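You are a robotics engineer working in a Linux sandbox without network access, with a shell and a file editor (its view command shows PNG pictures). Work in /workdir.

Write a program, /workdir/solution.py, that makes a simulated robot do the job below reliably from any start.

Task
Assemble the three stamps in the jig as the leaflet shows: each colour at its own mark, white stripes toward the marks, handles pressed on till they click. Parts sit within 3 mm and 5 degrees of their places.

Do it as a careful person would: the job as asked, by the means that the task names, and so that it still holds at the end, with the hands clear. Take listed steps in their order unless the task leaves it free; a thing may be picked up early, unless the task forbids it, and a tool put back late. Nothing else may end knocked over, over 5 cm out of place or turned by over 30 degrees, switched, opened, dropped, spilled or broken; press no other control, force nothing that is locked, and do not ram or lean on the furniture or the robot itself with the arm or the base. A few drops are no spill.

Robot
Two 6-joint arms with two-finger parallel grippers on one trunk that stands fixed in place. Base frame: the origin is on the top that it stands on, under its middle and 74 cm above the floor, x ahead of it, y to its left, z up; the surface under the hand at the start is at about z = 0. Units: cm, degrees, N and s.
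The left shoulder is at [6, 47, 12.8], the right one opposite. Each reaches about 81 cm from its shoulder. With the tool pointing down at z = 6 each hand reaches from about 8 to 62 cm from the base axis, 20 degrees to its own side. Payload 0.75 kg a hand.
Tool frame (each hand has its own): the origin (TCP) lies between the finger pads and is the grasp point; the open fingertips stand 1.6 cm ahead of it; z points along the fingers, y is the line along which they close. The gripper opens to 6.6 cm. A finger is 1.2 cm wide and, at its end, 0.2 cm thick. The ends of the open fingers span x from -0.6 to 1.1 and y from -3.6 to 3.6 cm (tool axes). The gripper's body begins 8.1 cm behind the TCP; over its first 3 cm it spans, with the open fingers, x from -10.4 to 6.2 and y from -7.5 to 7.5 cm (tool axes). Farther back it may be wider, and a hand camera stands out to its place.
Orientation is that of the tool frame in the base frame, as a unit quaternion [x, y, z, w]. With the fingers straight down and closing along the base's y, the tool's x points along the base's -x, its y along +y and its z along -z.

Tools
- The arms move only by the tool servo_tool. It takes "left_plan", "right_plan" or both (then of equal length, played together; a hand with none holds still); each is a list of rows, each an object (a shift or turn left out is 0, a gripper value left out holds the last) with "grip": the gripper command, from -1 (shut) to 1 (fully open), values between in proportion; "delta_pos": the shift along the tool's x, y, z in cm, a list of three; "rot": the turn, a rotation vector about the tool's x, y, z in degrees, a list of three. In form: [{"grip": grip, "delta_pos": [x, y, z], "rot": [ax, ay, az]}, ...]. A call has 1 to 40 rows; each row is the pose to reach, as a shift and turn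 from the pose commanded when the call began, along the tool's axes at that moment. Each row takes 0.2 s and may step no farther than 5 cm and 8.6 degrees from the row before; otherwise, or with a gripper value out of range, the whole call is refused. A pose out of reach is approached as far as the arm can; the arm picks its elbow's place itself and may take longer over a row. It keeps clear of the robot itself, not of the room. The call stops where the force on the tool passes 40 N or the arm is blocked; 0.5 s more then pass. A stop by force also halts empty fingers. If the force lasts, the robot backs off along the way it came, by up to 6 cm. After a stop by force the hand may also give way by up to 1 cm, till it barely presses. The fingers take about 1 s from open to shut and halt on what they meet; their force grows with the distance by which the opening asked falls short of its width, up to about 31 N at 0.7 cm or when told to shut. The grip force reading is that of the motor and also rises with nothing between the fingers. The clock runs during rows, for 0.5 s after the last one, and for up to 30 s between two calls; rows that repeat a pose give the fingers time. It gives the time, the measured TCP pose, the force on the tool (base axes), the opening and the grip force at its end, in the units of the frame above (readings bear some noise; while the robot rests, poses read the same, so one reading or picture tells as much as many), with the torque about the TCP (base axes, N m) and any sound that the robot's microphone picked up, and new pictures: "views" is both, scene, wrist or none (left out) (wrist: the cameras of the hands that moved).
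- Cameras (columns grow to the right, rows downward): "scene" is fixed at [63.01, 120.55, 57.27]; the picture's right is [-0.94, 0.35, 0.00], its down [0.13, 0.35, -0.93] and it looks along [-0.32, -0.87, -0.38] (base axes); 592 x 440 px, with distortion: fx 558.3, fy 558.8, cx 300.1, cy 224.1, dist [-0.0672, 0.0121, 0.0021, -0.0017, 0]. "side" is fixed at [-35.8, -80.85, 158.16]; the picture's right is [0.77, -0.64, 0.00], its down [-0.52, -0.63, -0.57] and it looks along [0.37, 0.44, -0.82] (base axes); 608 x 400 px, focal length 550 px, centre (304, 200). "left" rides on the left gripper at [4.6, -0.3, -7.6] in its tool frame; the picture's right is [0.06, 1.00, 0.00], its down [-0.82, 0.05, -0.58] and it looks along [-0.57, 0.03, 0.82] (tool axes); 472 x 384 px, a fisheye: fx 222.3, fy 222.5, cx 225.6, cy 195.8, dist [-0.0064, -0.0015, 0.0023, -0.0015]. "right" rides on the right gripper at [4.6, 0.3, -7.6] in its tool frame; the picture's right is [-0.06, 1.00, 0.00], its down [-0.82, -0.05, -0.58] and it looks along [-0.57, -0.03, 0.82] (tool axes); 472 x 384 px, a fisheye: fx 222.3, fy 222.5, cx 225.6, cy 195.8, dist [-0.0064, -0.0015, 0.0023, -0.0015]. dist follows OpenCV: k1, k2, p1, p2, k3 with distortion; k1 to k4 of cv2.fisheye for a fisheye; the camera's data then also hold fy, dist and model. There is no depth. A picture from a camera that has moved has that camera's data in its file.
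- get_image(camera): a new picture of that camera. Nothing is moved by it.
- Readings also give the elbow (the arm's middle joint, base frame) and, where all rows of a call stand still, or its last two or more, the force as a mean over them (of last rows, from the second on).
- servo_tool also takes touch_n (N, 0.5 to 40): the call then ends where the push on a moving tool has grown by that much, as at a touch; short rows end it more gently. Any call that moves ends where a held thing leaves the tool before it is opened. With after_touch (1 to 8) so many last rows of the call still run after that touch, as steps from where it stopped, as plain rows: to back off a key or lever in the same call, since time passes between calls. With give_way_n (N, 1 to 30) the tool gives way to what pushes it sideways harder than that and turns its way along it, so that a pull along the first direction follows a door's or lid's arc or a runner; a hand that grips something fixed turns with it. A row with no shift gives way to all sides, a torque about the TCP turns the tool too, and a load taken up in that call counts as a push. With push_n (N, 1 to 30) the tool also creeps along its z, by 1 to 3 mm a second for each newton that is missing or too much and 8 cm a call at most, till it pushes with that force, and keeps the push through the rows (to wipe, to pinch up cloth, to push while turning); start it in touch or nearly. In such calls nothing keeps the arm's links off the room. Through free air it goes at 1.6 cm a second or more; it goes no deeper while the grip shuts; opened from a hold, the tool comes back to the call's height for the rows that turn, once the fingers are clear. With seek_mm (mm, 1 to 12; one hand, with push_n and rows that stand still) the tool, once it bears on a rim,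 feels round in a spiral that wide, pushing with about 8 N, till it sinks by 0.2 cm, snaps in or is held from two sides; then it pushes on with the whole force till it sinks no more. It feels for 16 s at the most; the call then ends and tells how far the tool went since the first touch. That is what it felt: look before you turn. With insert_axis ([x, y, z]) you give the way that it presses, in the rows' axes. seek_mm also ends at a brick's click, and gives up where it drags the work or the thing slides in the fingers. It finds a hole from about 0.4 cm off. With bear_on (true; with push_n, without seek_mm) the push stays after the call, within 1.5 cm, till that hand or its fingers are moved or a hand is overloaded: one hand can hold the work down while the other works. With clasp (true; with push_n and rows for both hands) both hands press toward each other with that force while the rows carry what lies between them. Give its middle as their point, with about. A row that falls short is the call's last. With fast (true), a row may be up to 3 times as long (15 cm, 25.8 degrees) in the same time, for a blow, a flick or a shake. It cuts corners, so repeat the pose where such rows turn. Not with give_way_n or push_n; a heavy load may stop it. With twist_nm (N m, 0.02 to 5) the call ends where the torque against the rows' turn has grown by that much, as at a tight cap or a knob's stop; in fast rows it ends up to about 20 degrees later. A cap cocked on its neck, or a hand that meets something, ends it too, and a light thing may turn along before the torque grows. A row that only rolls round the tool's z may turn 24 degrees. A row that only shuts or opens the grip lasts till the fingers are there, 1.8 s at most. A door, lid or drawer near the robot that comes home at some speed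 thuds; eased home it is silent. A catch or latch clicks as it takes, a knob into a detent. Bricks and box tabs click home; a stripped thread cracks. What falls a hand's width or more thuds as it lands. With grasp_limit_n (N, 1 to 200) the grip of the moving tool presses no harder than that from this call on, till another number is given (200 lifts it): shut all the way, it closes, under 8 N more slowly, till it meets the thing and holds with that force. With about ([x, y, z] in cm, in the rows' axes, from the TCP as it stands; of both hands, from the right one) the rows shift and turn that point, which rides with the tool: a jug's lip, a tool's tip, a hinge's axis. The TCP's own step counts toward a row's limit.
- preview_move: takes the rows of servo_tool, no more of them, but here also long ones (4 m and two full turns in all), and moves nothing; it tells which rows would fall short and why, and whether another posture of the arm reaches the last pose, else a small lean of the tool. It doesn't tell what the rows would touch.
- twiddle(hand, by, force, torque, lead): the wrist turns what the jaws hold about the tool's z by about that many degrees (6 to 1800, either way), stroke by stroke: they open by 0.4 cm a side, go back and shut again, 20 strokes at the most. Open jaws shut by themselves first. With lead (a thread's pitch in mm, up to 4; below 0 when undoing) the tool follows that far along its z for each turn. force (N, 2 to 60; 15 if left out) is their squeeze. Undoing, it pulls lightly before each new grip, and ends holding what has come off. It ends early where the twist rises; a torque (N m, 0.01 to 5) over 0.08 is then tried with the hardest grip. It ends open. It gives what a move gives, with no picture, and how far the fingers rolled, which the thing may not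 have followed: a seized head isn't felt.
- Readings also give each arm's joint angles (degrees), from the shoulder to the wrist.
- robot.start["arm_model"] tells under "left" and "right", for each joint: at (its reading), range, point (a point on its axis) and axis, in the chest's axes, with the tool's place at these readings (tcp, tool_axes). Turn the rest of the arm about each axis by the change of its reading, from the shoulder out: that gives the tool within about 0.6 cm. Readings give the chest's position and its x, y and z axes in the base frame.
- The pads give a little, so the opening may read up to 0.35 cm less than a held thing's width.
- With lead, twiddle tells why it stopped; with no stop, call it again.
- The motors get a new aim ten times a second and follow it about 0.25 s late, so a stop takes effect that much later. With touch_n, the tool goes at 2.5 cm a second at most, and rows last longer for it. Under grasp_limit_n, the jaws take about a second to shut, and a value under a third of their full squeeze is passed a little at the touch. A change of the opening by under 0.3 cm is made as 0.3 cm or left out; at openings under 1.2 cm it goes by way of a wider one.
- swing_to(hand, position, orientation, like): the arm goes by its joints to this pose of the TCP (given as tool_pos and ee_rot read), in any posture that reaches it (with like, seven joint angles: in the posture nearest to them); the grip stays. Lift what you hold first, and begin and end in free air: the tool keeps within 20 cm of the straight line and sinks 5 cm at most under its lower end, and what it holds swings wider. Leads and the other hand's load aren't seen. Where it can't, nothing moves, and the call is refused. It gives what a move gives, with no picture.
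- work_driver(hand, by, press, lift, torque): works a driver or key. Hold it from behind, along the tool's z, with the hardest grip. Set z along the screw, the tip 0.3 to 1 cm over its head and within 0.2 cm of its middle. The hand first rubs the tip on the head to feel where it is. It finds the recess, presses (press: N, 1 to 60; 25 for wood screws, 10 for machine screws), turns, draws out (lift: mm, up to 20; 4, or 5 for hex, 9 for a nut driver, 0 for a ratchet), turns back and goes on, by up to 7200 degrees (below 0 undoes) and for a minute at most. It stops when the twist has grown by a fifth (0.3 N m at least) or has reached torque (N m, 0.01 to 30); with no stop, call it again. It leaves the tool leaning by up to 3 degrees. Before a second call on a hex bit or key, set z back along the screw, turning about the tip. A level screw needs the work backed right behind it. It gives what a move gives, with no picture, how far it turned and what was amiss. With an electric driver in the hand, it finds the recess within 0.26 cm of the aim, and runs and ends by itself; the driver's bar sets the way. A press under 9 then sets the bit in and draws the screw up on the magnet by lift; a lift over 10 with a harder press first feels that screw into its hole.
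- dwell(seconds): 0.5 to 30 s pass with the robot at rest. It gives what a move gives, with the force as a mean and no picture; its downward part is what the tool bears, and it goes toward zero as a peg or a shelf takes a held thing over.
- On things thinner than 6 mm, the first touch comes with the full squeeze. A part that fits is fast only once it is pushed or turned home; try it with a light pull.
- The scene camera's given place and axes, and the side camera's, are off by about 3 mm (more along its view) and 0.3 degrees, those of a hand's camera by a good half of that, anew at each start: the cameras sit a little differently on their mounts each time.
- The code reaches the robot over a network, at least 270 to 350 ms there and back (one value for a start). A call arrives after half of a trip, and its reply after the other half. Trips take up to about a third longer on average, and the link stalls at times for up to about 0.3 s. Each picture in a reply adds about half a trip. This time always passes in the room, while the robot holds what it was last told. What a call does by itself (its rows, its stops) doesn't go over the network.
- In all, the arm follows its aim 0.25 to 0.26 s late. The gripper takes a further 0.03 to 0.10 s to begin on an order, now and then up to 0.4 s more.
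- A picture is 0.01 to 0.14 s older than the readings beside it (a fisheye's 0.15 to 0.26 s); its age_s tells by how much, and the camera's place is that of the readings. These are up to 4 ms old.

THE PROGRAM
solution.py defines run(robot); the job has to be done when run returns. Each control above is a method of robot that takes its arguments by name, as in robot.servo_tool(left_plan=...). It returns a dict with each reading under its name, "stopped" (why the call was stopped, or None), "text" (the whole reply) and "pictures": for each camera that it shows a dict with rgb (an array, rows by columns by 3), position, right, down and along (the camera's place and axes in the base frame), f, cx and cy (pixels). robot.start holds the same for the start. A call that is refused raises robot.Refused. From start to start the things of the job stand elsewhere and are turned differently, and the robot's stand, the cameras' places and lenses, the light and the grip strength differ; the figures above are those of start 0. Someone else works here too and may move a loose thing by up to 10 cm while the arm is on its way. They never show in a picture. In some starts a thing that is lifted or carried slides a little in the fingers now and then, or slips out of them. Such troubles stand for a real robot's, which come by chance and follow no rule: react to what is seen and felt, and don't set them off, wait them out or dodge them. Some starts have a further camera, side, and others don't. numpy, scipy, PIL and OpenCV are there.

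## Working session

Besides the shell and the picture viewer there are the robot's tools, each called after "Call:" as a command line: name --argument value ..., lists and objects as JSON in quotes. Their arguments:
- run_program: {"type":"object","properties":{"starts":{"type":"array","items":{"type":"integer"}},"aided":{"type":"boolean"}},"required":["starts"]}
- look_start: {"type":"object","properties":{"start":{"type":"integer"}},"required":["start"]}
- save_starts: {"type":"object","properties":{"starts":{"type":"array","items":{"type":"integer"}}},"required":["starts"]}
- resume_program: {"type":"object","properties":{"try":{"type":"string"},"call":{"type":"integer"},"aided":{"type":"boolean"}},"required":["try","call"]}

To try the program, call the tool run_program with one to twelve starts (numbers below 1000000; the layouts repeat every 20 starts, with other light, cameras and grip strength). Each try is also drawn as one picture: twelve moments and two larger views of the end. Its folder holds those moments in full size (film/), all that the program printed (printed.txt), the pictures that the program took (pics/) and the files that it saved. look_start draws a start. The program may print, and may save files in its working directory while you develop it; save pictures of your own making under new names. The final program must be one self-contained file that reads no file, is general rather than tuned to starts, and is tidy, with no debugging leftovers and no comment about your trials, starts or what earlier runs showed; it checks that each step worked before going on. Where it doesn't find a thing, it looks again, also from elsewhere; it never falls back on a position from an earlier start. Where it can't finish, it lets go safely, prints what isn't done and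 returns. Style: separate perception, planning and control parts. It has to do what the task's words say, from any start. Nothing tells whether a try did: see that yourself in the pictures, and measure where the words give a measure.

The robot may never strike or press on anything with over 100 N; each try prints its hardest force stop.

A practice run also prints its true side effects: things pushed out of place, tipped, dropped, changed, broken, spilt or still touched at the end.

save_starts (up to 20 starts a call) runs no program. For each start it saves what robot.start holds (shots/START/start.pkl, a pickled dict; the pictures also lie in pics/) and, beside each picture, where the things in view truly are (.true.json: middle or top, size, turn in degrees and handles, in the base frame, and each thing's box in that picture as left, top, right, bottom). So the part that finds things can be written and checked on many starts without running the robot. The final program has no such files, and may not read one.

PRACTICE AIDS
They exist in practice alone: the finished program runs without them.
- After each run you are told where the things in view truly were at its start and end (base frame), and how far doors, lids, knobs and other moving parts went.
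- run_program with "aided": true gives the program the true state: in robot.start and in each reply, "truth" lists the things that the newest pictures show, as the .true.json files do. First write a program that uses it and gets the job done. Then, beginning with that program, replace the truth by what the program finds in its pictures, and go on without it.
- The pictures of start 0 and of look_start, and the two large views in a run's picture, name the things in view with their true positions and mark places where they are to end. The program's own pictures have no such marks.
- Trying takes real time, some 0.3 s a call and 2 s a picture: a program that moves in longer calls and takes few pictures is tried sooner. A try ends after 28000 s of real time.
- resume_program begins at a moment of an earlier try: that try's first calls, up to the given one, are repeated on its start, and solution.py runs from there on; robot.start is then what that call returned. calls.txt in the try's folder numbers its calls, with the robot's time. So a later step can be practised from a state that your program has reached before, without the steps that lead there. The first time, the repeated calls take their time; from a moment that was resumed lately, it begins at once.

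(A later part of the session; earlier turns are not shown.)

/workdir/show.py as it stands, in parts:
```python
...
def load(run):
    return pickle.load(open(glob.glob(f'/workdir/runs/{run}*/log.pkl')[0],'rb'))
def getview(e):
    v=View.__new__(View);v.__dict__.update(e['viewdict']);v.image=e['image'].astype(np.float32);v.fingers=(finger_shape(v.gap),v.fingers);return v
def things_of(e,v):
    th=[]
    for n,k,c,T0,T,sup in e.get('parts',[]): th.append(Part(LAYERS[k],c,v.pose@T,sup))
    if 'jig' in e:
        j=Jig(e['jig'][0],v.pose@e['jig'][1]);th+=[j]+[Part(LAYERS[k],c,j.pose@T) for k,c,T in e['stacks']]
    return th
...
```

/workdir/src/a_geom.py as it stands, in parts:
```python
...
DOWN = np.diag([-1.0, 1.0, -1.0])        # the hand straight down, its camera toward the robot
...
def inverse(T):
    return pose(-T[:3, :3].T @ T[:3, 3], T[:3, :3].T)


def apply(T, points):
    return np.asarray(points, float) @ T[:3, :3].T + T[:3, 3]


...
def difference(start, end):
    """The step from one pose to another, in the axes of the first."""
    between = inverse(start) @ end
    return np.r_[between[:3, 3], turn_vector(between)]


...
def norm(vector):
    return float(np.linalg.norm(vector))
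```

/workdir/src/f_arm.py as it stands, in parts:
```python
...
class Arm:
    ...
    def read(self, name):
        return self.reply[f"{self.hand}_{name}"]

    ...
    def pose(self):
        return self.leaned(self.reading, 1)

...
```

```bash
cd /workdir && cat src/g_job.py; cat dev.py show.py; ls runs
```

```text
# ------------------------------------------------------------------- the job


class Job:
    """Builds the three stamps layer by layer, and checks each step."""

    TRIES = 7                # for each part

    def __init__(self, robot):
        self.robot = robot
        self.arms = [Arm(robot, "left"), Arm(robot, "right")]
        self.jig = None                  # as the working hand saw it last
        self.loose = []                  # the parts that lie about
        self.stacks = [[], [], []]       # the parts in each pocket, with their poses in the jig's frame

    # -- what is known

    def built(self):
        return [Part(part.kind, part.colour, self.jig.pose @ part.pose) for stack in self.stacks for part in stack]

    def things(self):
        return [self.jig, *self.built(), *self.loose]

    def seat(self, kind, slot):
        """Where a part is to rest, in the jig's frame: on the middle of the part that guides it."""
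        if kind is COVER:
            return flat(POCKET_X, (slot - 1) * PITCH, kind.seat)
        guide = self.stacks[slot][0 if kind is DIE else 1].pose
        return flat(*guide[:2, 3], kind.seat, yaw_of(guide))

    def safe_height(self, arm):
        """A height of the TCP at which the fingers and their load pass over everything."""
        tallest = max([5.0] + [part.pose[2, 3] + part.kind.top for stack in self.stacks for part in stack])
        return tallest + 2.2 + FINGERTIPS + (1.5 if arm.load else 0)

    def go(self, arm, goal):
        for other in self.arms:
            if other is not arm:
                self.park(other)
        arm.travel(goal, self.safe_height(arm), self.jig.pose[0, 3] + ROOM_BEHIND_JIG if self.jig else np.inf)

    def park(self, arm):
        if not arm.parked:
            arm.travel(arm.home, self.safe_height(arm), arm.home[0, 3] + 2 * HAND_RADIUS)
            arm.swing_to(arm.home)
            arm.parked = True

    # -- looking

    def locate_jig(self):
        """Each hand finds the jig, and learns from it how it leans."""
        for arm in self.arms:
            places = [(35, 4), (35, -3), (27, 4), (43, 10), (35, 16), (20, 4), (27, 18)]
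            if self.jig:
                places.insert(0, (self.jig.pose[0, 3] + 1, max(self.jig.pose[1, 3] * arm.side, 0)))
            for x, y in places:
                self.go(arm, pose((x, y * arm.side, 17), DOWN))
                view = arm.look()
                jig = find_jig(view)
                if jig:
                    self.jig = Jig(jig.colours, arm.level_by(view, jig.pose))
                    break
        if not self.jig:
            raise Trouble("the jig was not found")

    def see_jig(self, arm, view, others=()):
        """Finds the jig's exact pose in a close view."""
        best = None
        for x, y in ((0, 0), (0.6, 0), (-0.6, 0), (0, 0.7), (0, -0.7), (0, 1.4), (0, -1.4)):
            fit = fit_jig(view, self.jig, self.jig.pose @ flat(x, y, 0), sum(self.stacks, []), others)
            best = fit if best is None or fit.support > best.support else best
            if best.support > 0.75:
                break
        if best.support < 0.5:
            raise Trouble("the jig does not show where it was")
        self.jig.pose = arm.level_by(view, best.pose)

    def scan(self, view):
        """Renews what is known of the loose parts under the camera; returns those that it sees."""
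        found = [part for part in find_parts(view, [self.jig, *self.built()]) if part.support > 0.45]
        for part in found:
            part.support *= np.interp(view.slant(part.middle), (25, 45), (1, 0.6))
        kept = []
        for old in self.loose:
            rivals = [part for part in found if norm(part.middle[:2] - old.middle[:2]) < 3]
            plain = view.slant(old.middle) < 25 and view.shows(apply(old.pose, ring(6, 8, 1))).all()
            if rivals and not plain and old.support > rivals[0].support + 0.05:
                found.remove(rivals[0])
                kept.append(old)
            elif not rivals and not plain:
                kept.append(old)
        self.loose = kept + found
        return found

    def survey(self, enough, shift=0.0):
        """Looks over both sides of the jig, till enough() says that what is wanted has been seen."""
        for arm in self.arms:
            for x in (49, 38, 27, 16):
                if enough():
                    return
                self.go(arm, pose((x - abs(shift) / 3, self.jig.pose[1, 3] + arm.side * (30 + shift), 21), DOWN))
                self.scan(arm.look())

    def candidates(self, kind, slot):
        return [part for part in self.loose
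                if part.kind is kind and (not kind.striped or part.colour == self.jig.colours[slot])]

    def search(self, kind, slots):
        for shift in (0, -13, 11, -24):
            self.survey(lambda: any(self.candidates(kind, slot) for slot in slots), shift)

    # -- taking a part

    def grasps(self, part, slot):
        return plan_grasps(part, self.jig.pose @ self.seat(part.kind, slot), self.arms, self.jig, self.things())

    def choose(self, kind, slots):
        """The pocket and the grasp that are easiest to do next."""
        options = [(grasp.cost + 6 * max(0, 0.65 - part.support), slot, grasp) for slot in slots
                   for part in self.candidates(kind, slot) for grasp in self.grasps(part, slot)[:1]]
        return min(options, key=lambda option: option[0])[1:] if options else (None, None)

    def inspect(self, grasp, slot):
        """Looks at a part from close by, and returns the grasp that suits it as it lies now."""
        for _ in range(3):
            arm, old = grasp.arm, grasp.part
            self.go(arm, grasp.lookout)
            view = arm.look()
            self.loose.remove(old)
            seen = [part for part in self.scan(view) if part in self.candidates(old.kind, slot)]
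            if not seen:
                raise Trouble(f"the {old.name} is not where it was")
            part = min(seen, key=lambda part: norm(part.middle - old.middle))
            options = self.grasps(part, slot)
            if not options:
                raise Trouble(f"the {part.name} is out of reach")
            here = [option for option in options if option.arm is arm and option.cost < options[0].cost + 1
                    and abs(difference(view.tool, option.lookout)[5]) < 25]
            grasp = (here or options)[0]
            if here and view.slant(part.middle) < 25:
                break
        return grasp

    def pick(self, grasp):
        """Takes a part, steering by the camera; returns its pose in the tool's frame."""
        arm, part = grasp.arm, grasp.part
        others = [thing for thing in self.things() if thing is not part and norm(thing.pose[:2, 3] - part.pose[:2, 3]) < 9]
        arm.set_gap(grasp.gap)
        hover = part.kind.height - part.kind.tips + 0.8
        for back in (4.0, hover, hover, hover):
            part.pose = levelled(part)
            arm.settle(grasp.pose @ pose((0, 0, -back)), 0.12, 1 if back > hover else 2)
            track(arm.look(), part, others)
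            if part.support < 0.35:
                raise Trouble(f"the {part.name} is no longer under the hand")
            part.pose = levelled(part)
            miss = difference(arm.pose, grasp.pose)
            if back == hover and abs(miss[0]) < 0.25 and abs(miss[1]) < 0.18 and abs(miss[5]) < 2.5:
                break
        else:
            raise Trouble(f"the hand does not come to rest over the {part.name}")
        arm.shift(grasp.pose[:3, 2] * miss[2], 0.6)
        if difference(arm.pose, grasp.pose)[2] > 0.35:
            raise Trouble(f"the fingers met something beside the {part.name}")
        in_hand = inverse(arm.pose) @ part.pose
        arm.grip(grasp.width)
        self.loose.remove(part)
        arm.shift(-3 * grasp.pose[:3, 2])
        squared = inverse(grasp.on_part)
        squared[[0, 2], 3] = in_hand[[0, 2], 3]
        return squared

    def see_load(self, view, part, in_hand):
        """Finds how a part sits in the fingers now."""
        part.pose = view.tool @ in_hand
        track_held(view, part)
        if part.support < 0.35:
            raise Trouble(f"the {part.name} does not sit in the fingers as it should")
        return inverse(view.tool) @ part.pose

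    # -- putting it down

    def put_aside(self, arm, part, in_hand):
        """Sets a part down where either hand can take it well."""
        place = plan_stopover(arm, self.arms, in_hand, self.things())
        if place is None:
            raise Trouble(f"there is no free place for the {part.name}")
        place = raised(place, self.jig.pose[2, 3])
        self.go(arm, raised(place, 4) @ inverse(in_hand))
        in_hand = self.see_load(arm.look(), part, in_hand)
        arm.settle(raised(place, 1.5) @ inverse(in_hand), 0.3, 2)
        self.set_down(arm, 0.8, 2.8)
        part.pose = arm.pose @ in_hand
        self.loose.append(part)
        self.let_go(arm)

    def set_down(self, arm, free, most):
        """Lowers the hand by a free way, and on in small steps till it stops following."""
        top, asked = arm.pose[2, 3], 0
        for depth in (free, *np.arange(free + 0.25, most, 0.25)):
            arm.shift((0, 0, asked - depth), 0.5)
            asked = depth
            if asked - (top - arm.pose[2, 3]) > 0.35:
                break

    def let_go(self, arm):
        arm.set_gap(min(OPENING, arm.read("finger_gap") + 1.6))
        arm.shift((0, 0, 4.5), 1.2)

    def over_pocket(self, slot, height):
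        """The pose from which the camera looks straight into a pocket, past the fingers and their load."""
        return self.jig.pose @ pose((POCKET_X + 3, (slot - 1) * PITCH, height), DOWN)

    def insert(self, arm, part, in_hand, slot):
        """Brings a held part to its seat and lets go there."""
        kind, stack = part.kind, self.stacks[slot]
        if in_hand[0, 0] > 0:
            in_hand = in_hand @ flat(0, 0, 0, 180)
        self.go(arm, self.over_pocket(slot, self.safe_height(arm)))
        view = arm.look()
        in_hand = self.see_load(view, part, in_hand)
        self.see_jig(arm, view, [part])
        refit_stack(view, self.jig, stack, [part])
        entry = raised(self.seat(kind, slot), kind.entry - kind.seat)
        arm.stroke(self.jig.pose @ raised(entry, 2.5) @ inverse(in_hand))
        for attempt in range(5):
            in_hand = self.line_up(arm, part, in_hand, entry)
            if self.enter(arm, part, in_hand, slot):
                return
            arm.shift((0, 0, 3), 1.0)
        raise Trouble(f"the {part.name} does not go in")

    def line_up(self, arm, part, in_hand, entry):
        """Brings a held part just over its entry, so that the shoulder will lower it into the middle."""
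        for gap in (1.0, 0.4, 0.4, 0.4, 0.4, 0.4):
            motion = arm.sinking()[0]
            drift = motion[:3] + np.cross(np.radians(motion[3:]), arm.pose[:3, :3] @ in_hand[:3, 3])
            goal = pose(-gap * drift) @ self.jig.pose @ entry @ inverse(in_hand)
            arm.settle(goal, 0.15 if gap > 0.5 else 0.03, 2 if gap > 0.5 else 4)
            view = arm.look()
            in_hand = self.see_load(view, part, in_hand)
            self.see_jig(arm, view, [part])
            part.pose = view.tool @ in_hand
            miss = difference(self.jig.pose @ entry, part.pose)
            miss = difference(self.jig.pose @ entry, pose(miss[2] * drift) @ part.pose)
            note("line", gap, miss, part.support)
            if gap < 0.5 and max(abs(miss[0]) + 0.05 * abs(miss[5]), abs(miss[1]) + 0.03 * abs(miss[5])) < 0.06 \
                    and norm(miss[3:5]) < 2:
                break
        return in_hand

    def enter(self, arm, part, in_hand, slot):
        """Lowers a lined-up part; whether it went down to its seat."""
        kind = part.kind

        def height():
            return (inverse(self.jig.pose) @ arm.pose @ in_hand)[2, 3]

        arm.sink(height() - kind.entry + 0.55)
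        note("sunk", height() - kind.entry, arm.read("ft_force"))
        if height() > kind.entry - 0.2:
            return False
        arm.shift((0, 0, min(0, kind.seat - height()) - 0.15), 0.4)
        note("down", height() - kind.seat, arm.read("ft_force"))
        view = arm.look()
        self.see_load(view, part, in_hand)
        self.see_jig(arm, view, [part])
        miss = difference(self.jig.pose @ self.seat(kind, slot), part.pose)
        note("in", miss)
        return miss[2] < max(0.25, kind.entry - kind.seat - 0.5 if kind is not HANDLE else 0.8) and norm(miss[3:5]) < 5

    def check_seat(self, arm, part, slot):
        """Looks at a part that was let go; returns its offset from its seat."""
        arm.travel(self.over_pocket(slot, part.kind.seat + part.kind.top + 5.5), 0)
        view = arm.look()
        seat = self.seat(part.kind, slot)
        part.pose = self.jig.pose @ seat
        self.see_jig(arm, view, [part])
        part.pose = self.jig.pose @ seat
        track(view, part, [self.jig, *self.built()])
        miss = difference(self.jig.pose @ seat, part.pose)
        note("seat", miss, part.support)
        return miss

    def press(self, arm, part, slot):
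        """Presses a handle with the shut fingers; whether it clicked."""
        arm.set_gap(0.0)
        top = self.jig.pose @ self.seat(HANDLE, slot)
        top[2, 3] = part.pose[2, 3] + HANDLE.height
        arm.settle(top @ pose((0, 0, FINGERTIPS + 0.8), DOWN), 0.15)
        self.set_down(arm, 0.6, 1.8)
        force, clicked = 0, False
        while force < 45 and not clicked:
            arm.bear_down(5)
            force += 5
            clicked = "click" in arm.reply["text"]
            note("press", force, arm.pose[:3, 3], arm.read("ft_force"), clicked)
        arm.bear_down(-force)
        arm.shift((0, 0, 4))
        arm.set_gap(OPENING)
        return clicked

    # -- the order of the work

    def add_part(self, kind, slots):
        """Brings one part into the jig, or to a place from where it can go there."""
        self.search(kind, slots)
        slot, grasp = self.choose(kind, slots)
        if grasp is None:
            raise Trouble(f"no {kind.name} was found within reach")
        grasp = self.inspect(grasp, slot)
        arm, part = grasp.arm, grasp.part
        note("take", part.name, slot, arm.hand, grasp.quarter, grasp.direct, grasp.cost, part.pose[:3, 3], tilt_of(part.pose))
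        in_hand = self.pick(grasp)
        if not grasp.direct:
            self.put_aside(arm, part, in_hand)
            return
        self.insert(arm, part, in_hand, slot)
        self.let_go(arm)
        miss = self.check_seat(arm, part, slot)
        if kind is HANDLE:
            self.press(arm, part, slot)
            miss = self.check_seat(arm, part, slot)
        if norm(miss[:2]) < 0.25 and abs(miss[2]) < 0.25:
            self.stacks[slot].append(Part(kind, part.colour, self.seat(kind, slot) @ flat(*miss[:2], 0, miss[5])))
        else:
            self.loose.append(part)
            raise Trouble(f"the {part.name} is not seated")

    def work(self):
        for arm in self.arms:
            arm.swing_to(arm.home)
            arm.parked = True
        self.locate_jig()
        self.survey(lambda: False)
        for layer, kind in enumerate(LAYERS):
            for _ in range(self.TRIES * 3):
                slots = [slot for slot, stack in enumerate(self.stacks) if len(stack) == layer]
                if not slots:
                    break
                self.add_part(kind, slots)
        for arm in self.arms:
            self.park(arm)


def run(robot):
    Job(robot).work()
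import glob,pickle,time,sys,os
for _f in sorted(glob.glob('/workdir/src/*.py')): exec(compile(open(_f).read(),_f,'exec'))
def note(*a): pass
np.set_printoptions(precision=2,suppress=True,linewidth=200)
def toolpose(r,h): return pose(r[h+'_tool_pos'],Rotation.from_quat(r[h+'_ee_rot']).as_matrix())
def mkview(r,h=None):
    h=h or r['hand'];return View(r['pictures'][h],np.eye(4),toolpose(r,h),r[h+'_finger_gap'])
def draw(view,things,sc=3,size=None,reach=2,others=(),label=False):
    im=cv2.resize(view.image.astype(np.uint8)[:,:,::-1],None,fx=sc,fy=sc,interpolation=cv2.INTER_CUBIC)
    C=inverse(view.pose);txt=[]
    for th in things:
      T=C@th.pose
      p=probe_edges(view,th.shape,T,[(o.shape,C@o.pose) for o in list(things)+list(others) if o is not th],7.)
      if len(p.points):
        f,c=find_edges(view,p,reach)
        for px,a,ff,cc,sp in zip(p.pixels,p.across,f,c,p.span):
          t=a[::-1]*(1,-1)*sp*.3;q=lambda u:tuple(np.round(((u+.5)*sc-.5)*16).astype(int))
          cv2.line(im,q(px-t),q(px+t),(0,255,255) if cc>.3 and abs(ff)<1 else (255,0,255),1,cv2.LINE_AA,4)
      if label and hasattr(th,'kind'): txt.append((view.project(T[:3,3])*sc,'%s %.2f'%(th.kind.name[:3],th.support)))
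    if size:
        c=(view.project(apply(C@things[0].pose,[[0,0,1.]]))[0]*sc).astype(int);w,h=size[0]*sc//2,size[1]*sc//2
        im=cv2.copyMakeBorder(im,h,h,w,w,cv2.BORDER_CONSTANT);c=np.clip(c,0,[472*sc-1,384*sc-1]);im=im[c[1]:c[1]+2*h,c[0]:c[0]+2*w]
    im=im[::-1,::-1].copy()
    for p,t in txt: cv2.putText(im,t,(int(im.shape[1]-p[0]),int(im.shape[0]-p[1])),0,.4,(255,0,0),1)
    return im
def sheet(ims,cols,out='/workdir/v/a.png'):
    ims=list(ims)
    while len(ims)%cols: ims.append(ims[0]*0)
    cv2.imwrite(out,np.vstack([np.hstack(ims[i:i+cols]) for i in range(0,len(ims),cols)]))
def true_parts(things):
    out=[]
    for t in things:
        n=t['name'];k=COVER if 'dust' in n else DIE if 'die h' in n else HOUSING if 'housing' in n else HANDLE if 'stamp handle' in n else None
        if k is None: continue
        c=WHITE if k is COVER else DARK if k is HOUSING else {v:k for k,v in COLOURS.items()}[n.split()[0]]
        p=Part(k,c,flat(*t['centre'][:2],t['centre'][2]-k.top/2,t['yaw']+90));p.tilt=t['tilt'];out.append(p)
    return out
exec(open('/workdir/dev.py').read())
def load(run):
    return pickle.load(open(glob.glob(f'/workdir/runs/{run}*/log.pkl')[0],'rb'))
def getview(e):
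    v=View.__new__(View);v.__dict__.update(e['viewdict']);v.image=e['image'].astype(np.float32);v.fingers=(finger_shape(v.gap),v.fingers);return v
def things_of(e,v):
    th=[]
    for n,k,c,T0,T,sup in e.get('parts',[]): th.append(Part(LAYERS[k],c,v.pose@T,sup))
    if 'jig' in e:
        j=Jig(e['jig'][0],v.pose@e['jig'][1]);th+=[j]+[Part(LAYERS[k],c,j.pose@T) for k,c,T in e['stacks']]
    return th
if __name__=='__main__':
    L=load(sys.argv[1]);sc=int(sys.argv[2]);cols=int(sys.argv[3]);ims=[];raw=os.environ.get('RAW')
    x0,y0,x1,y1=map(int,os.environ.get('BOX','60,130,420,384').split(','))
    for i in map(int,sys.argv[4:]):
        e=L[i];v=getview(e);im=draw(v,[] if raw else things_of(e,v),sc)[y0*sc:y1*sc,x0*sc:x1*sc].copy();cv2.putText(im,str(i),(3,14),0,.5,(0,255,0),1);ims.append(im)
    sheet(ims,cols)
002_start4
003_start4
004_start0
004_start5
005_start0
005_start3
005_start4
006_start5
007_start21
007_start26
007_start29
007_start37
008_start26
009_start26
010_start26
```

```bash
cd /workdir && cat runs/009_start26/notes.txt | cut -c1-220 | tail -80; RAW=1 python show.py 009 3 2 14 16 20 24
```

```text
c56 p16   stroke [0.06 -0.04 0.06 -0.00 0.03 -0.14] [0.10 -0.39 -0.02 0.20 -0.29 0.17]
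c57 p16   stroke [-0.03 -0.09 -0.06 -0.00 -0.08 -0.03] [0.04 -0.50 0.30 0.27 -0.45 0.07]
c58 p16   stroke [0.01 0.04 0.27 -0.00 0.03 -0.03] [0.07 -0.60 -0.06 0.25 -0.01 0.08]
c59 p17 line 0.40 [-0.16 0.19 0.00 0.23 -0.42 0.12] 0.61
c60 p17   stroke [-0.05 0.10 -0.22 0.11 0.04 0.11] [0.23 -0.30 -0.17 0.14 -0.14 0.38]
c61 p17   stroke [0.09 -0.13 -0.10 0.00 -0.19 -0.23] [0.00 -0.28 0.01 0.31 -0.22 -0.13]
c62 p17   stroke [-0.15 0.03 -0.08 -0.00 0.27 -0.01] [0.25 -0.46 0.47 0.08 -0.66 0.17]
c63 p17   stroke [-0.15 0.09 0.00 -0.11 -0.19 -0.00] [0.35 -0.48 0.49 0.31 -0.66 0.20]
c64 p18 line 0.40 [0.36 -0.05 0.00 -0.07 -2.22 0.37] 0.69
c65 p18   stroke [0.30 -0.08 0.17 -0.04 0.06 0.19] [0.03 -0.38 0.02 0.26 -0.34 0.10]
c66 p18   stroke [-0.03 -0.02 -0.00 -0.03 0.07 -0.03] [0.06 -0.49 0.21 0.23 -0.49 0.10]
c67 p18   stroke [0.04 0.08 0.34 -0.03 0.07 -0.03] [0.08 -0.55 -0.36 0.18 0.08 0.12]
c68 p18   stroke [-0.03 -0.03 0.02 0.08 0.07 0.08] [0.12 -0.62 -0.27 0.08 0.09 0.28]
c69 p19 line 0.40 [-0.10 0.07 0.00 -0.14 -0.43 -0.19] 0.67
c70 p19   stroke [0.12 -0.11 -0.34 0.14 -0.20 -0.15] [-0.07 -0.30 -0.14 0.17 -0.12 -0.11]
c71 p19   stroke [-0.19 0.14 0.03 0.14 -0.20 -0.15] [0.15 -0.15 -0.48 0.25 0.29 -0.04]
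c72 p19   stroke [0.00 -0.02 -0.01 -0.22 0.38 0.30] [0.21 -0.48 0.11 0.08 -0.38 0.34]
c73 p19   stroke [-0.11 -0.01 0.03 -0.08 -0.09 -0.38] [0.25 -0.67 0.38 0.20 -0.48 -0.04]
c74 p20 line 0.40 [0.07 0.03 0.00 0.43 -0.75 0.29] 0.61
c75 p20   stroke [0.09 0.11 0.09 -0.30 -0.06 0.03] [0.15 -0.57 0.04 0.44 -0.44 -0.16]
c76 p20   stroke [0.10 -0.17 -0.13 0.49 0.28 0.16] [0.16 -0.48 0.14 -0.10 -0.40 0.14]
c77 p20   stroke [-0.12 -0.01 -0.07 -0.19 -0.52 -0.08] [0.06 -0.49 0.30 0.45 -0.39 -0.19]
c78 p20   stroke [-0.17 0.14 -0.04 -0.05 0.16 -0.77] [0.36 -0.54 0.44 0.35 -0.63 -0.65]
c79 p21 line 0.40 [0.24 0.13 0.00 0.75 -1.27 0.69] 0.68
c80 p21 sunk 0.20 [-4.20 8.10 10.90]
c82 p21   stroke [0.25 -0.02 0.35 -0.19 0.10 0.99] [0.07 -0.60 -0.10 0.36 -0.22 0.12]
c83 p21   stroke [-0.03 -0.04 -0.14 0.08 0.09 -0.03] [0.13 -0.63 0.23 0.25 -0.51 0.15]
c84 p22 line 1.00 [0.13 -0.13 0.01 -0.59 -2.16 0.26] 0.73
c85 p22   stroke [0.02 0.00 -0.20 0.27 -0.32 -0.08] [0.10 -0.19 -0.15 0.33 -0.16 0.02]
c86 p22   stroke [-0.03 -0.07 0.01 -0.08 -0.09 0.01] [0.03 -0.36 0.15 0.45 -0.28 -0.08]
c87 p22   stroke [-0.05 0.06 0.18 -0.19 0.14 -0.00] [0.09 -0.59 0.20 0.47 -0.34 -0.01]
c88 p22   stroke [0.11 -0.02 0.30 -0.19 0.13 -0.00] [-0.06 -0.79 -0.02 0.46 -0.15 -0.11]
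c89 p23 line 0.40 [-0.50 0.41 0.01 0.25 -4.39 0.15] 0.54
c90 p23   stroke [-0.30 0.19 -1.12 0.45 -0.48 -1.04] [0.48 -0.03 0.66 0.64 -1.01 -0.90]
c91 p23   stroke [-0.10 0.22 -0.94 0.31 -0.23 0.32] [0.90 0.82 0.90 0.70 -1.76 -0.38]
c92 p23   stroke [-0.18 -0.09 -0.91 1.30 -0.48 -0.38] [1.32 1.73 0.93 0.28 -1.48 -0.45]
c93 p23   stroke [-0.07 -0.06 -0.83 0.70 -0.34 0.94] [1.56 2.40 1.30 0.13 -1.79 0.56]
c94 p24 line 0.40 [0.44 -0.25 0.01 -1.21 -4.99 -0.84] 0.67
c95 p24   stroke [-0.04 0.03 0.21 0.32 0.43 0.48] [1.75 2.32 0.95 -0.38 -1.46 1.35]
c96 p24   stroke [0.03 0.25 0.46 -1.38 -0.28 -0.58] [1.39 2.03 0.70 0.67 -1.70 0.50]
c97 p24   stroke [-0.05 0.27 0.44 -0.71 0.41 -1.18] [1.45 1.69 0.40 0.83 -1.90 -0.48]
c98 p24   stroke [-0.08 0.18 0.41 -0.65 0.42 -0.01] [1.50 1.16 0.49 0.95 -2.25 -0.35]
c99 p25 line 0.40 [-0.02 0.22 0.00 -0.46 0.33 0.06] 0.60
c100 p25   stroke [0.02 0.22 -0.01 0.08 0.90 0.26] [1.89 1.13 0.38 0.30 -2.50 0.33]
c101 p25   stroke [0.05 0.19 -0.05 -0.58 0.20 0.04] [1.90 1.08 0.57 0.54 -2.50 0.35]
c102 p25   stroke [0.05 0.20 -0.03 -0.36 0.20 0.08] [1.98 1.19 0.42 0.64 -2.50 0.50]
c103 p25   stroke [0.03 0.20 -0.02 -0.11 0.31 -0.00] [2.14 1.37 0.08 0.51 -2.50 0.70]
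c104 p26 line 0.40 [-0.10 0.64 0.02 0.10 -3.98 -0.07] 0.61
c105 p26 TEXT stops so far: 1, the hardest at 40 N | stopped in row 6 (left hand): the force on the tool passed its limit at 40 N (the readings are from after the stop); the commanded pose is now the measured one
Traceback (most recent call last):
  File "solution.py", line 1400, in run
    try: _run(_Rob(robot))
         ~~~~^^^^^^^^^^^^^
  File "solution.py", line 1349, in run
    Job(robot).work()
    ~~~~~~~~~~~~~~~^^
  File "solution.py", line 1343, in work
    self.add_part(kind, slots)
    ~~~~~~~~~~~~~^^^^^^^^^^^^^
  File "solution.py", line 1320, in add_part
    self.insert(arm, part, in_hand, slot)
    ~~~~~~~~~~~^^^^^^^^^^^^^^^^^^^^^^^^^^
  File "solution.py", line 1229, in insert
    in_hand = self.line_up(arm, part, in_hand, entry)
  File "solution.py", line 1241, in line_up
    arm.settle(goal, 0.15 if gap > 0.5 else 0.03, 2 if gap > 0.5 else 4)
    ~~~~~~~~~~^^^^^^^^^^^^^^^^^^^^^^^^^^^^^^^^^^^^^^^^^^^^^^^^^^^^^^^^^^
  File "solution.py", line 960, in settle
    self.stroke(goal)
    ~~~~~~~~~~~^^^^^^
  File "solution.py", line 1393, in _st2
    _st(s,goal)
    ~~~^^^^^^^^
  File "solution.py", line 955, in stroke
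    self.send(line(self.command, above, 2.5) + [above] + line(above, end, 0.8) + [end])
    ~~~~~~~~~^^^^^^^^^^^^^^^^^^^^^^^^^^^^^^^^^^^^^^^^^^^^^^^^^^^^^^^^^^^^^^^^^^^^^^^^^^
  File "solution.py", line 924, in send
    raise Trouble(self.reply["stopped"] or "the arm fell short")
<run_path>.Trouble: stopped in row 6 (left hand): the force on the tool passed its limit at 40 N (the readings are from after the stop); the commanded pose is now the measured one
```

View /workdir/v/a.png

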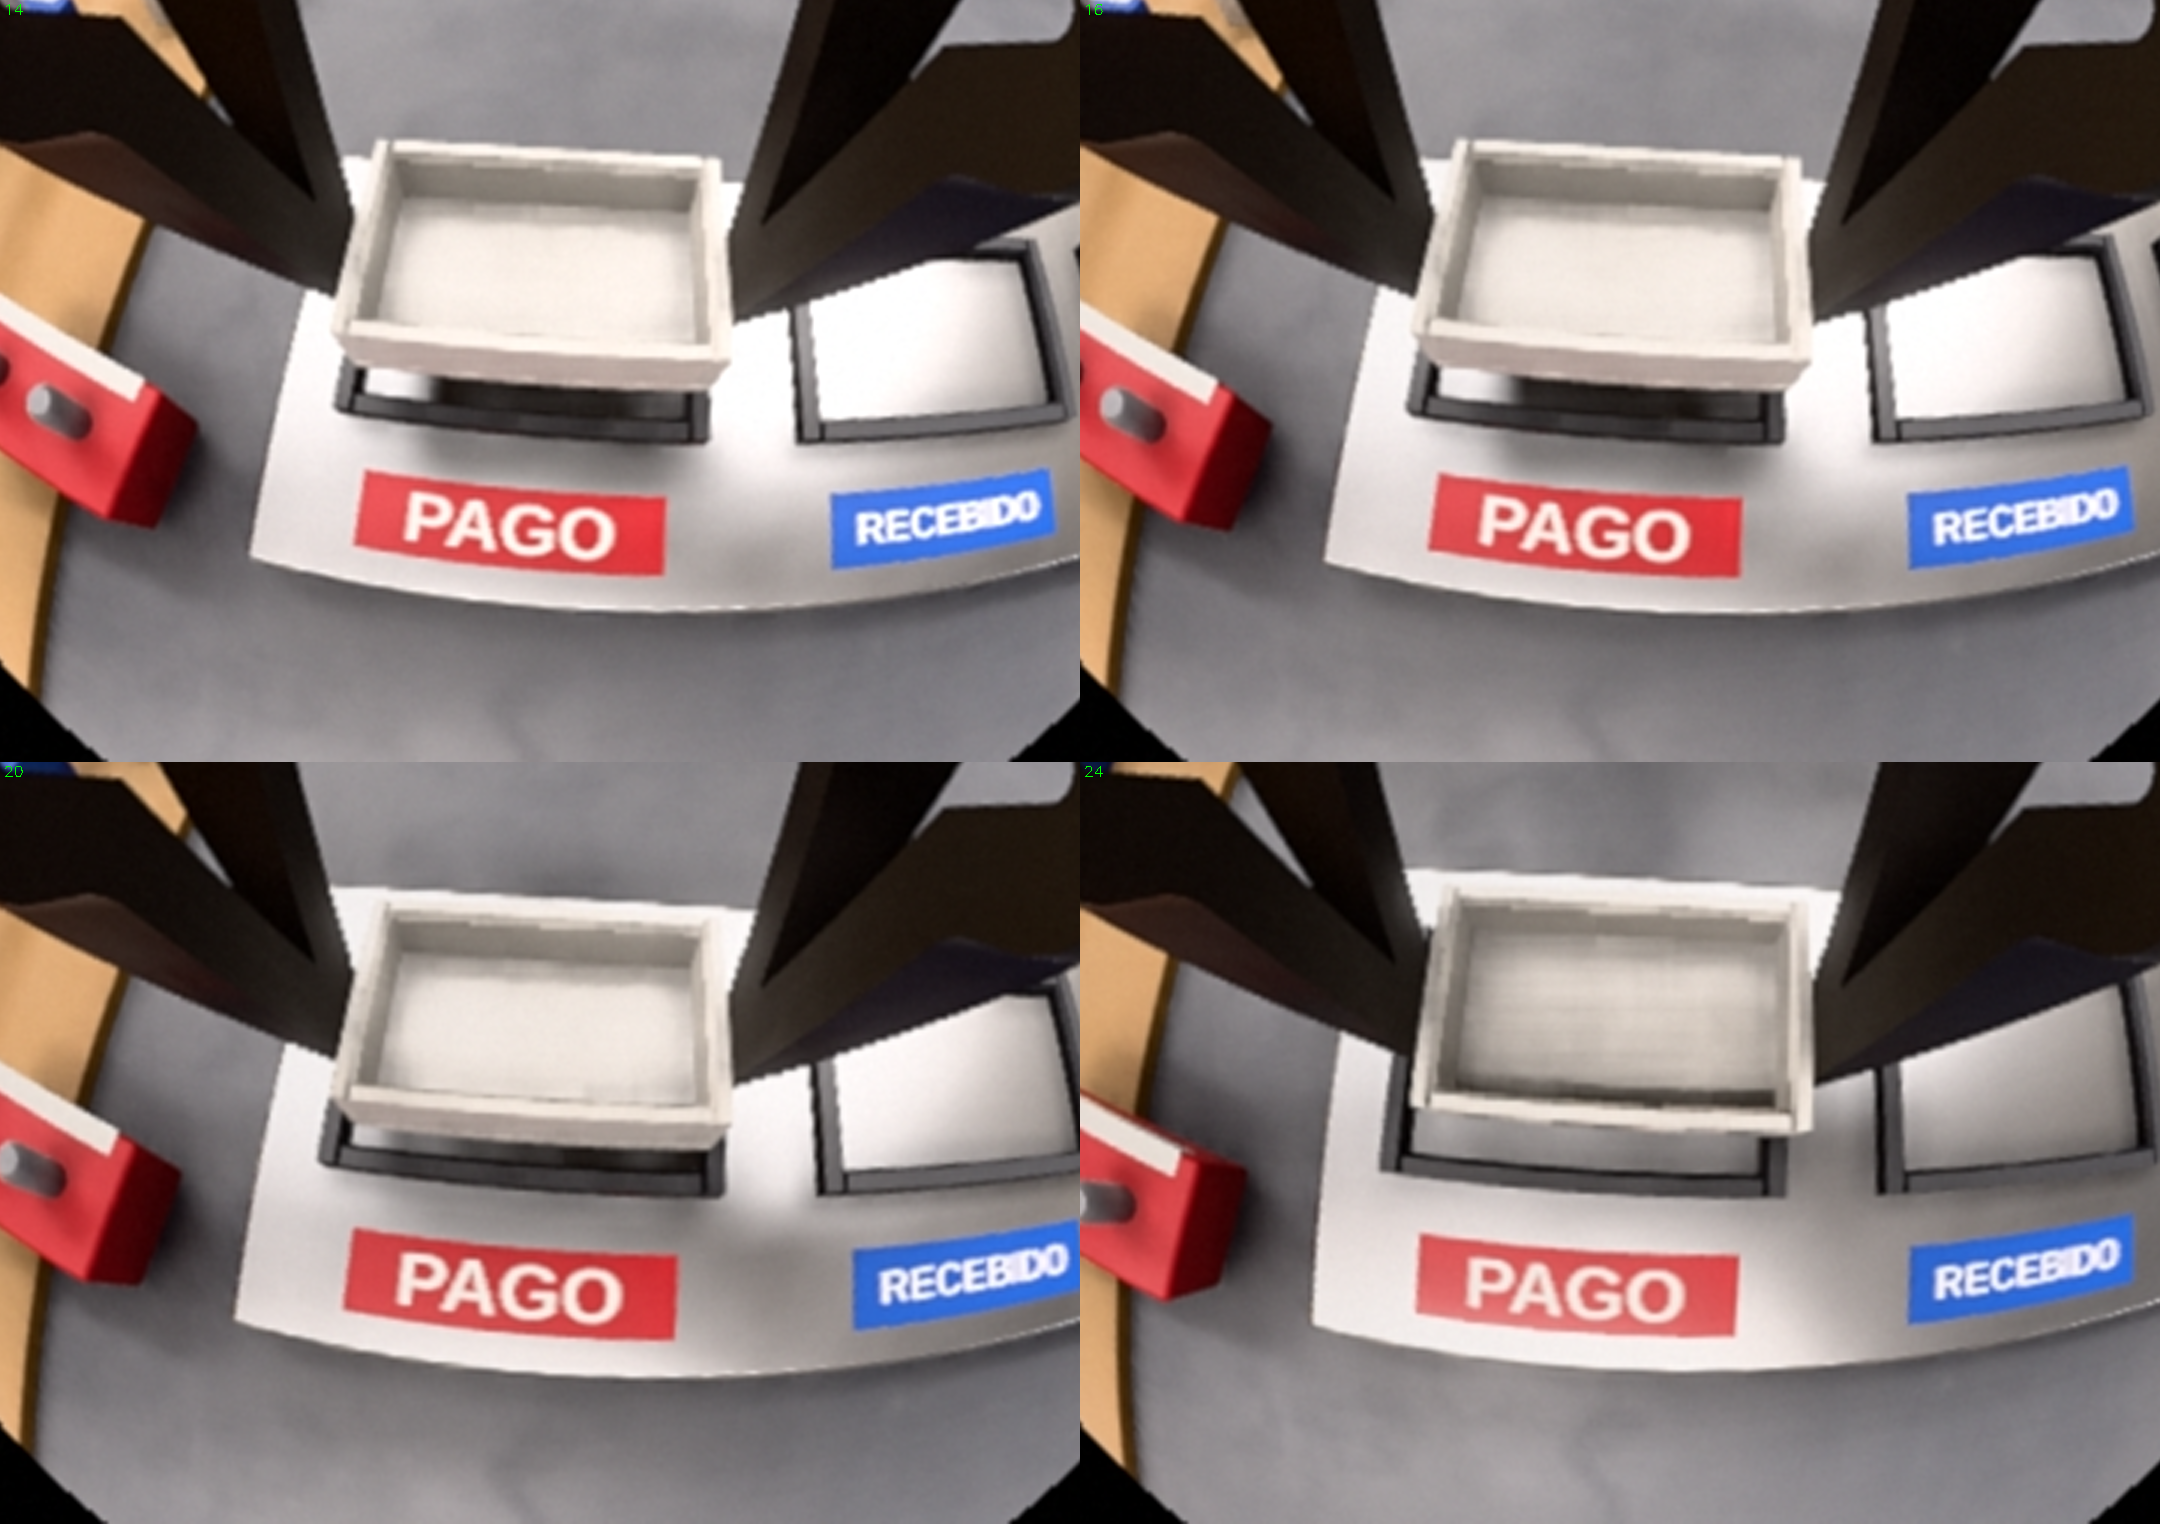

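```bash
cd /workdir && BOX=140,150,330,300 python show.py 009 5 2 14 16 20 24; cat > /tmp/a.py <<'E'
exec(open('/workdir/show.py').read().split("if __name__")[0])
L=load('009')
for i in range(9,27):
    e=L[i];v=getview(e)
    th=things_of(e,v)
    tr=[t for t in e['truth'] if 'dust' in t['name']]
    p=[t for t in th if isinstance(t,Part)]
    if not p: continue
    p=p[0];t=min(tr,key=lambda t:norm(np.array(t['centre'])-p.middle))
    j=[t for t in th if isinstance(t,Jig)]
    tj=[t for t in e['truth'] if 'jig' in t['name']]
    s=''
    if j and tj:
        s=(apply(inverse(j[0].pose),p.middle), np.array(t['centre'])-np.r_[tj[0]['centre'][:2],0], tj[0]['yaw'])
    print(i,'gap',v.gap,'inhand',difference(pose(rotation=DOWN),inverse(v.tool)@p.pose),t['tilt'],t['yaw'],s)
print(t,tj)
E
python /tmp/a.py
```

```text
11 gap 6.59 inhand [  0.15  -0.    -6.39  -0.26   0.03 179.83] 0 175.0 
12 gap 6.59 inhand [   0.06    0.     -4.07    0.38    0.15 -179.98] 0 175.0 
13 gap 5.47 inhand [ 0.21  0.39 -2.31  0.22 -0.38 -0.31] 2 -93.0 (array([4.57, 8.8 , 7.34]), array([4.5, 8.8, 7.3]), -90.0)
14 gap 5.47 inhand [ 0.21  0.39 -2.35  0.08 -0.5  -0.39] 1 -89.0 (array([0.86, 8.04, 3.78]), array([0.9, 8. , 3.7]), -90.0)
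15 gap 5.47 inhand [ 0.19  0.43 -2.27  0.17 -0.18 -0.37] 1 -90.0 (array([0.85, 8.16, 3.08]), array([0.8, 8.1, 3. ]), -90.0)
16 gap 5.47 inhand [ 0.23  0.38 -2.34  0.09 -0.68 -0.47] 1 -90.0 (array([0.94, 7.92, 3.7 ]), array([0.9, 7.9, 3.7]), -90.0)
17 gap 5.47 inhand [ 0.1   0.51 -1.94  0.31 -0.93 -0.4 ] 1 -90.0 (array([0.71, 8.31, 3.18]), array([0.8, 8.2, 2.7]), -90.0)
18 gap 5.47 inhand [ 0.26  0.4  -2.29  0.17 -3.03 -0.04] 1 -89.0 (array([1.15, 8.14, 2.7 ]), array([1.1, 8.1, 2.6]), -90.0)
19 gap 5.47 inhand [ 0.2   0.46 -2.    0.09 -3.31 -0.11] 1 -90.0 (array([0.8 , 8.16, 3.3 ]), array([0.8, 8.1, 3. ]), -90.0)
20 gap 5.47 inhand [ 0.13  0.47 -1.93  0.42 -4.02 -0.2 ] 1 -89.0 (array([0.94, 8.15, 3.12]), array([1. , 8. , 2.7]), -90.0)
21 gap 5.47 inhand [ 0.22  0.52 -2.    1.2  -5.44 -0.23] 1 -89.0 (array([1.08, 8.26, 2.98]), array([1.1, 8.2, 2.7]), -90.0)
22 gap 5.47 inhand [ 0.36  0.44 -2.16  0.74 -7.78 -0.  ] 1 -90.0 (array([1.03, 7.93, 3.6 ]), array([1. , 7.9, 3.5]), -90.0)
23 gap 5.47 inhand [ -0.05   0.66  -0.88   0.66 -12.31   0.17] 2 -90.0 (array([0.42, 8.38, 4.1 ]), array([0.6, 8.1, 2.7]), -90.0)
24 gap 5.47 inhand [  0.35   0.51  -1.47   0.55 -16.62  -0.02] 3 -90.0 (array([1.26, 7.88, 3.25]), array([1.3, 7.7, 2.7]), -90.0)
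25 gap 5.47 inhand [  0.19   0.53  -1.03  -0.34 -17.96   0.14] 2 -90.0 (array([0.85, 8.36, 3.06]), array([0.8, 8.2, 2.3]), -90.0)
26 gap 5.47 inhand [ -0.09   0.78   0.07  -0.32 -22.05   0.14] 2 -90.0 (array([0.88, 8.58, 4.24]), array([0.8, 8.2, 2.3]), -90.0)
{'name': 'dust cover', 'centre': [34.8, 5.2, 2.3], 'size': [5.6, 3.4, 1.5], 'yaw': -90.0, 'tilt': 2, 'foot_top_z': [1.4, 3.1]} [{'name': 'stamp jig', 'centre': [34.0, -3.0, 1.0], 'size': [25.6, 8.8, 1.9], 'yaw': -90.0, 'tilt': 0, 'foot_top_z': [0.0, 1.9]}]
```

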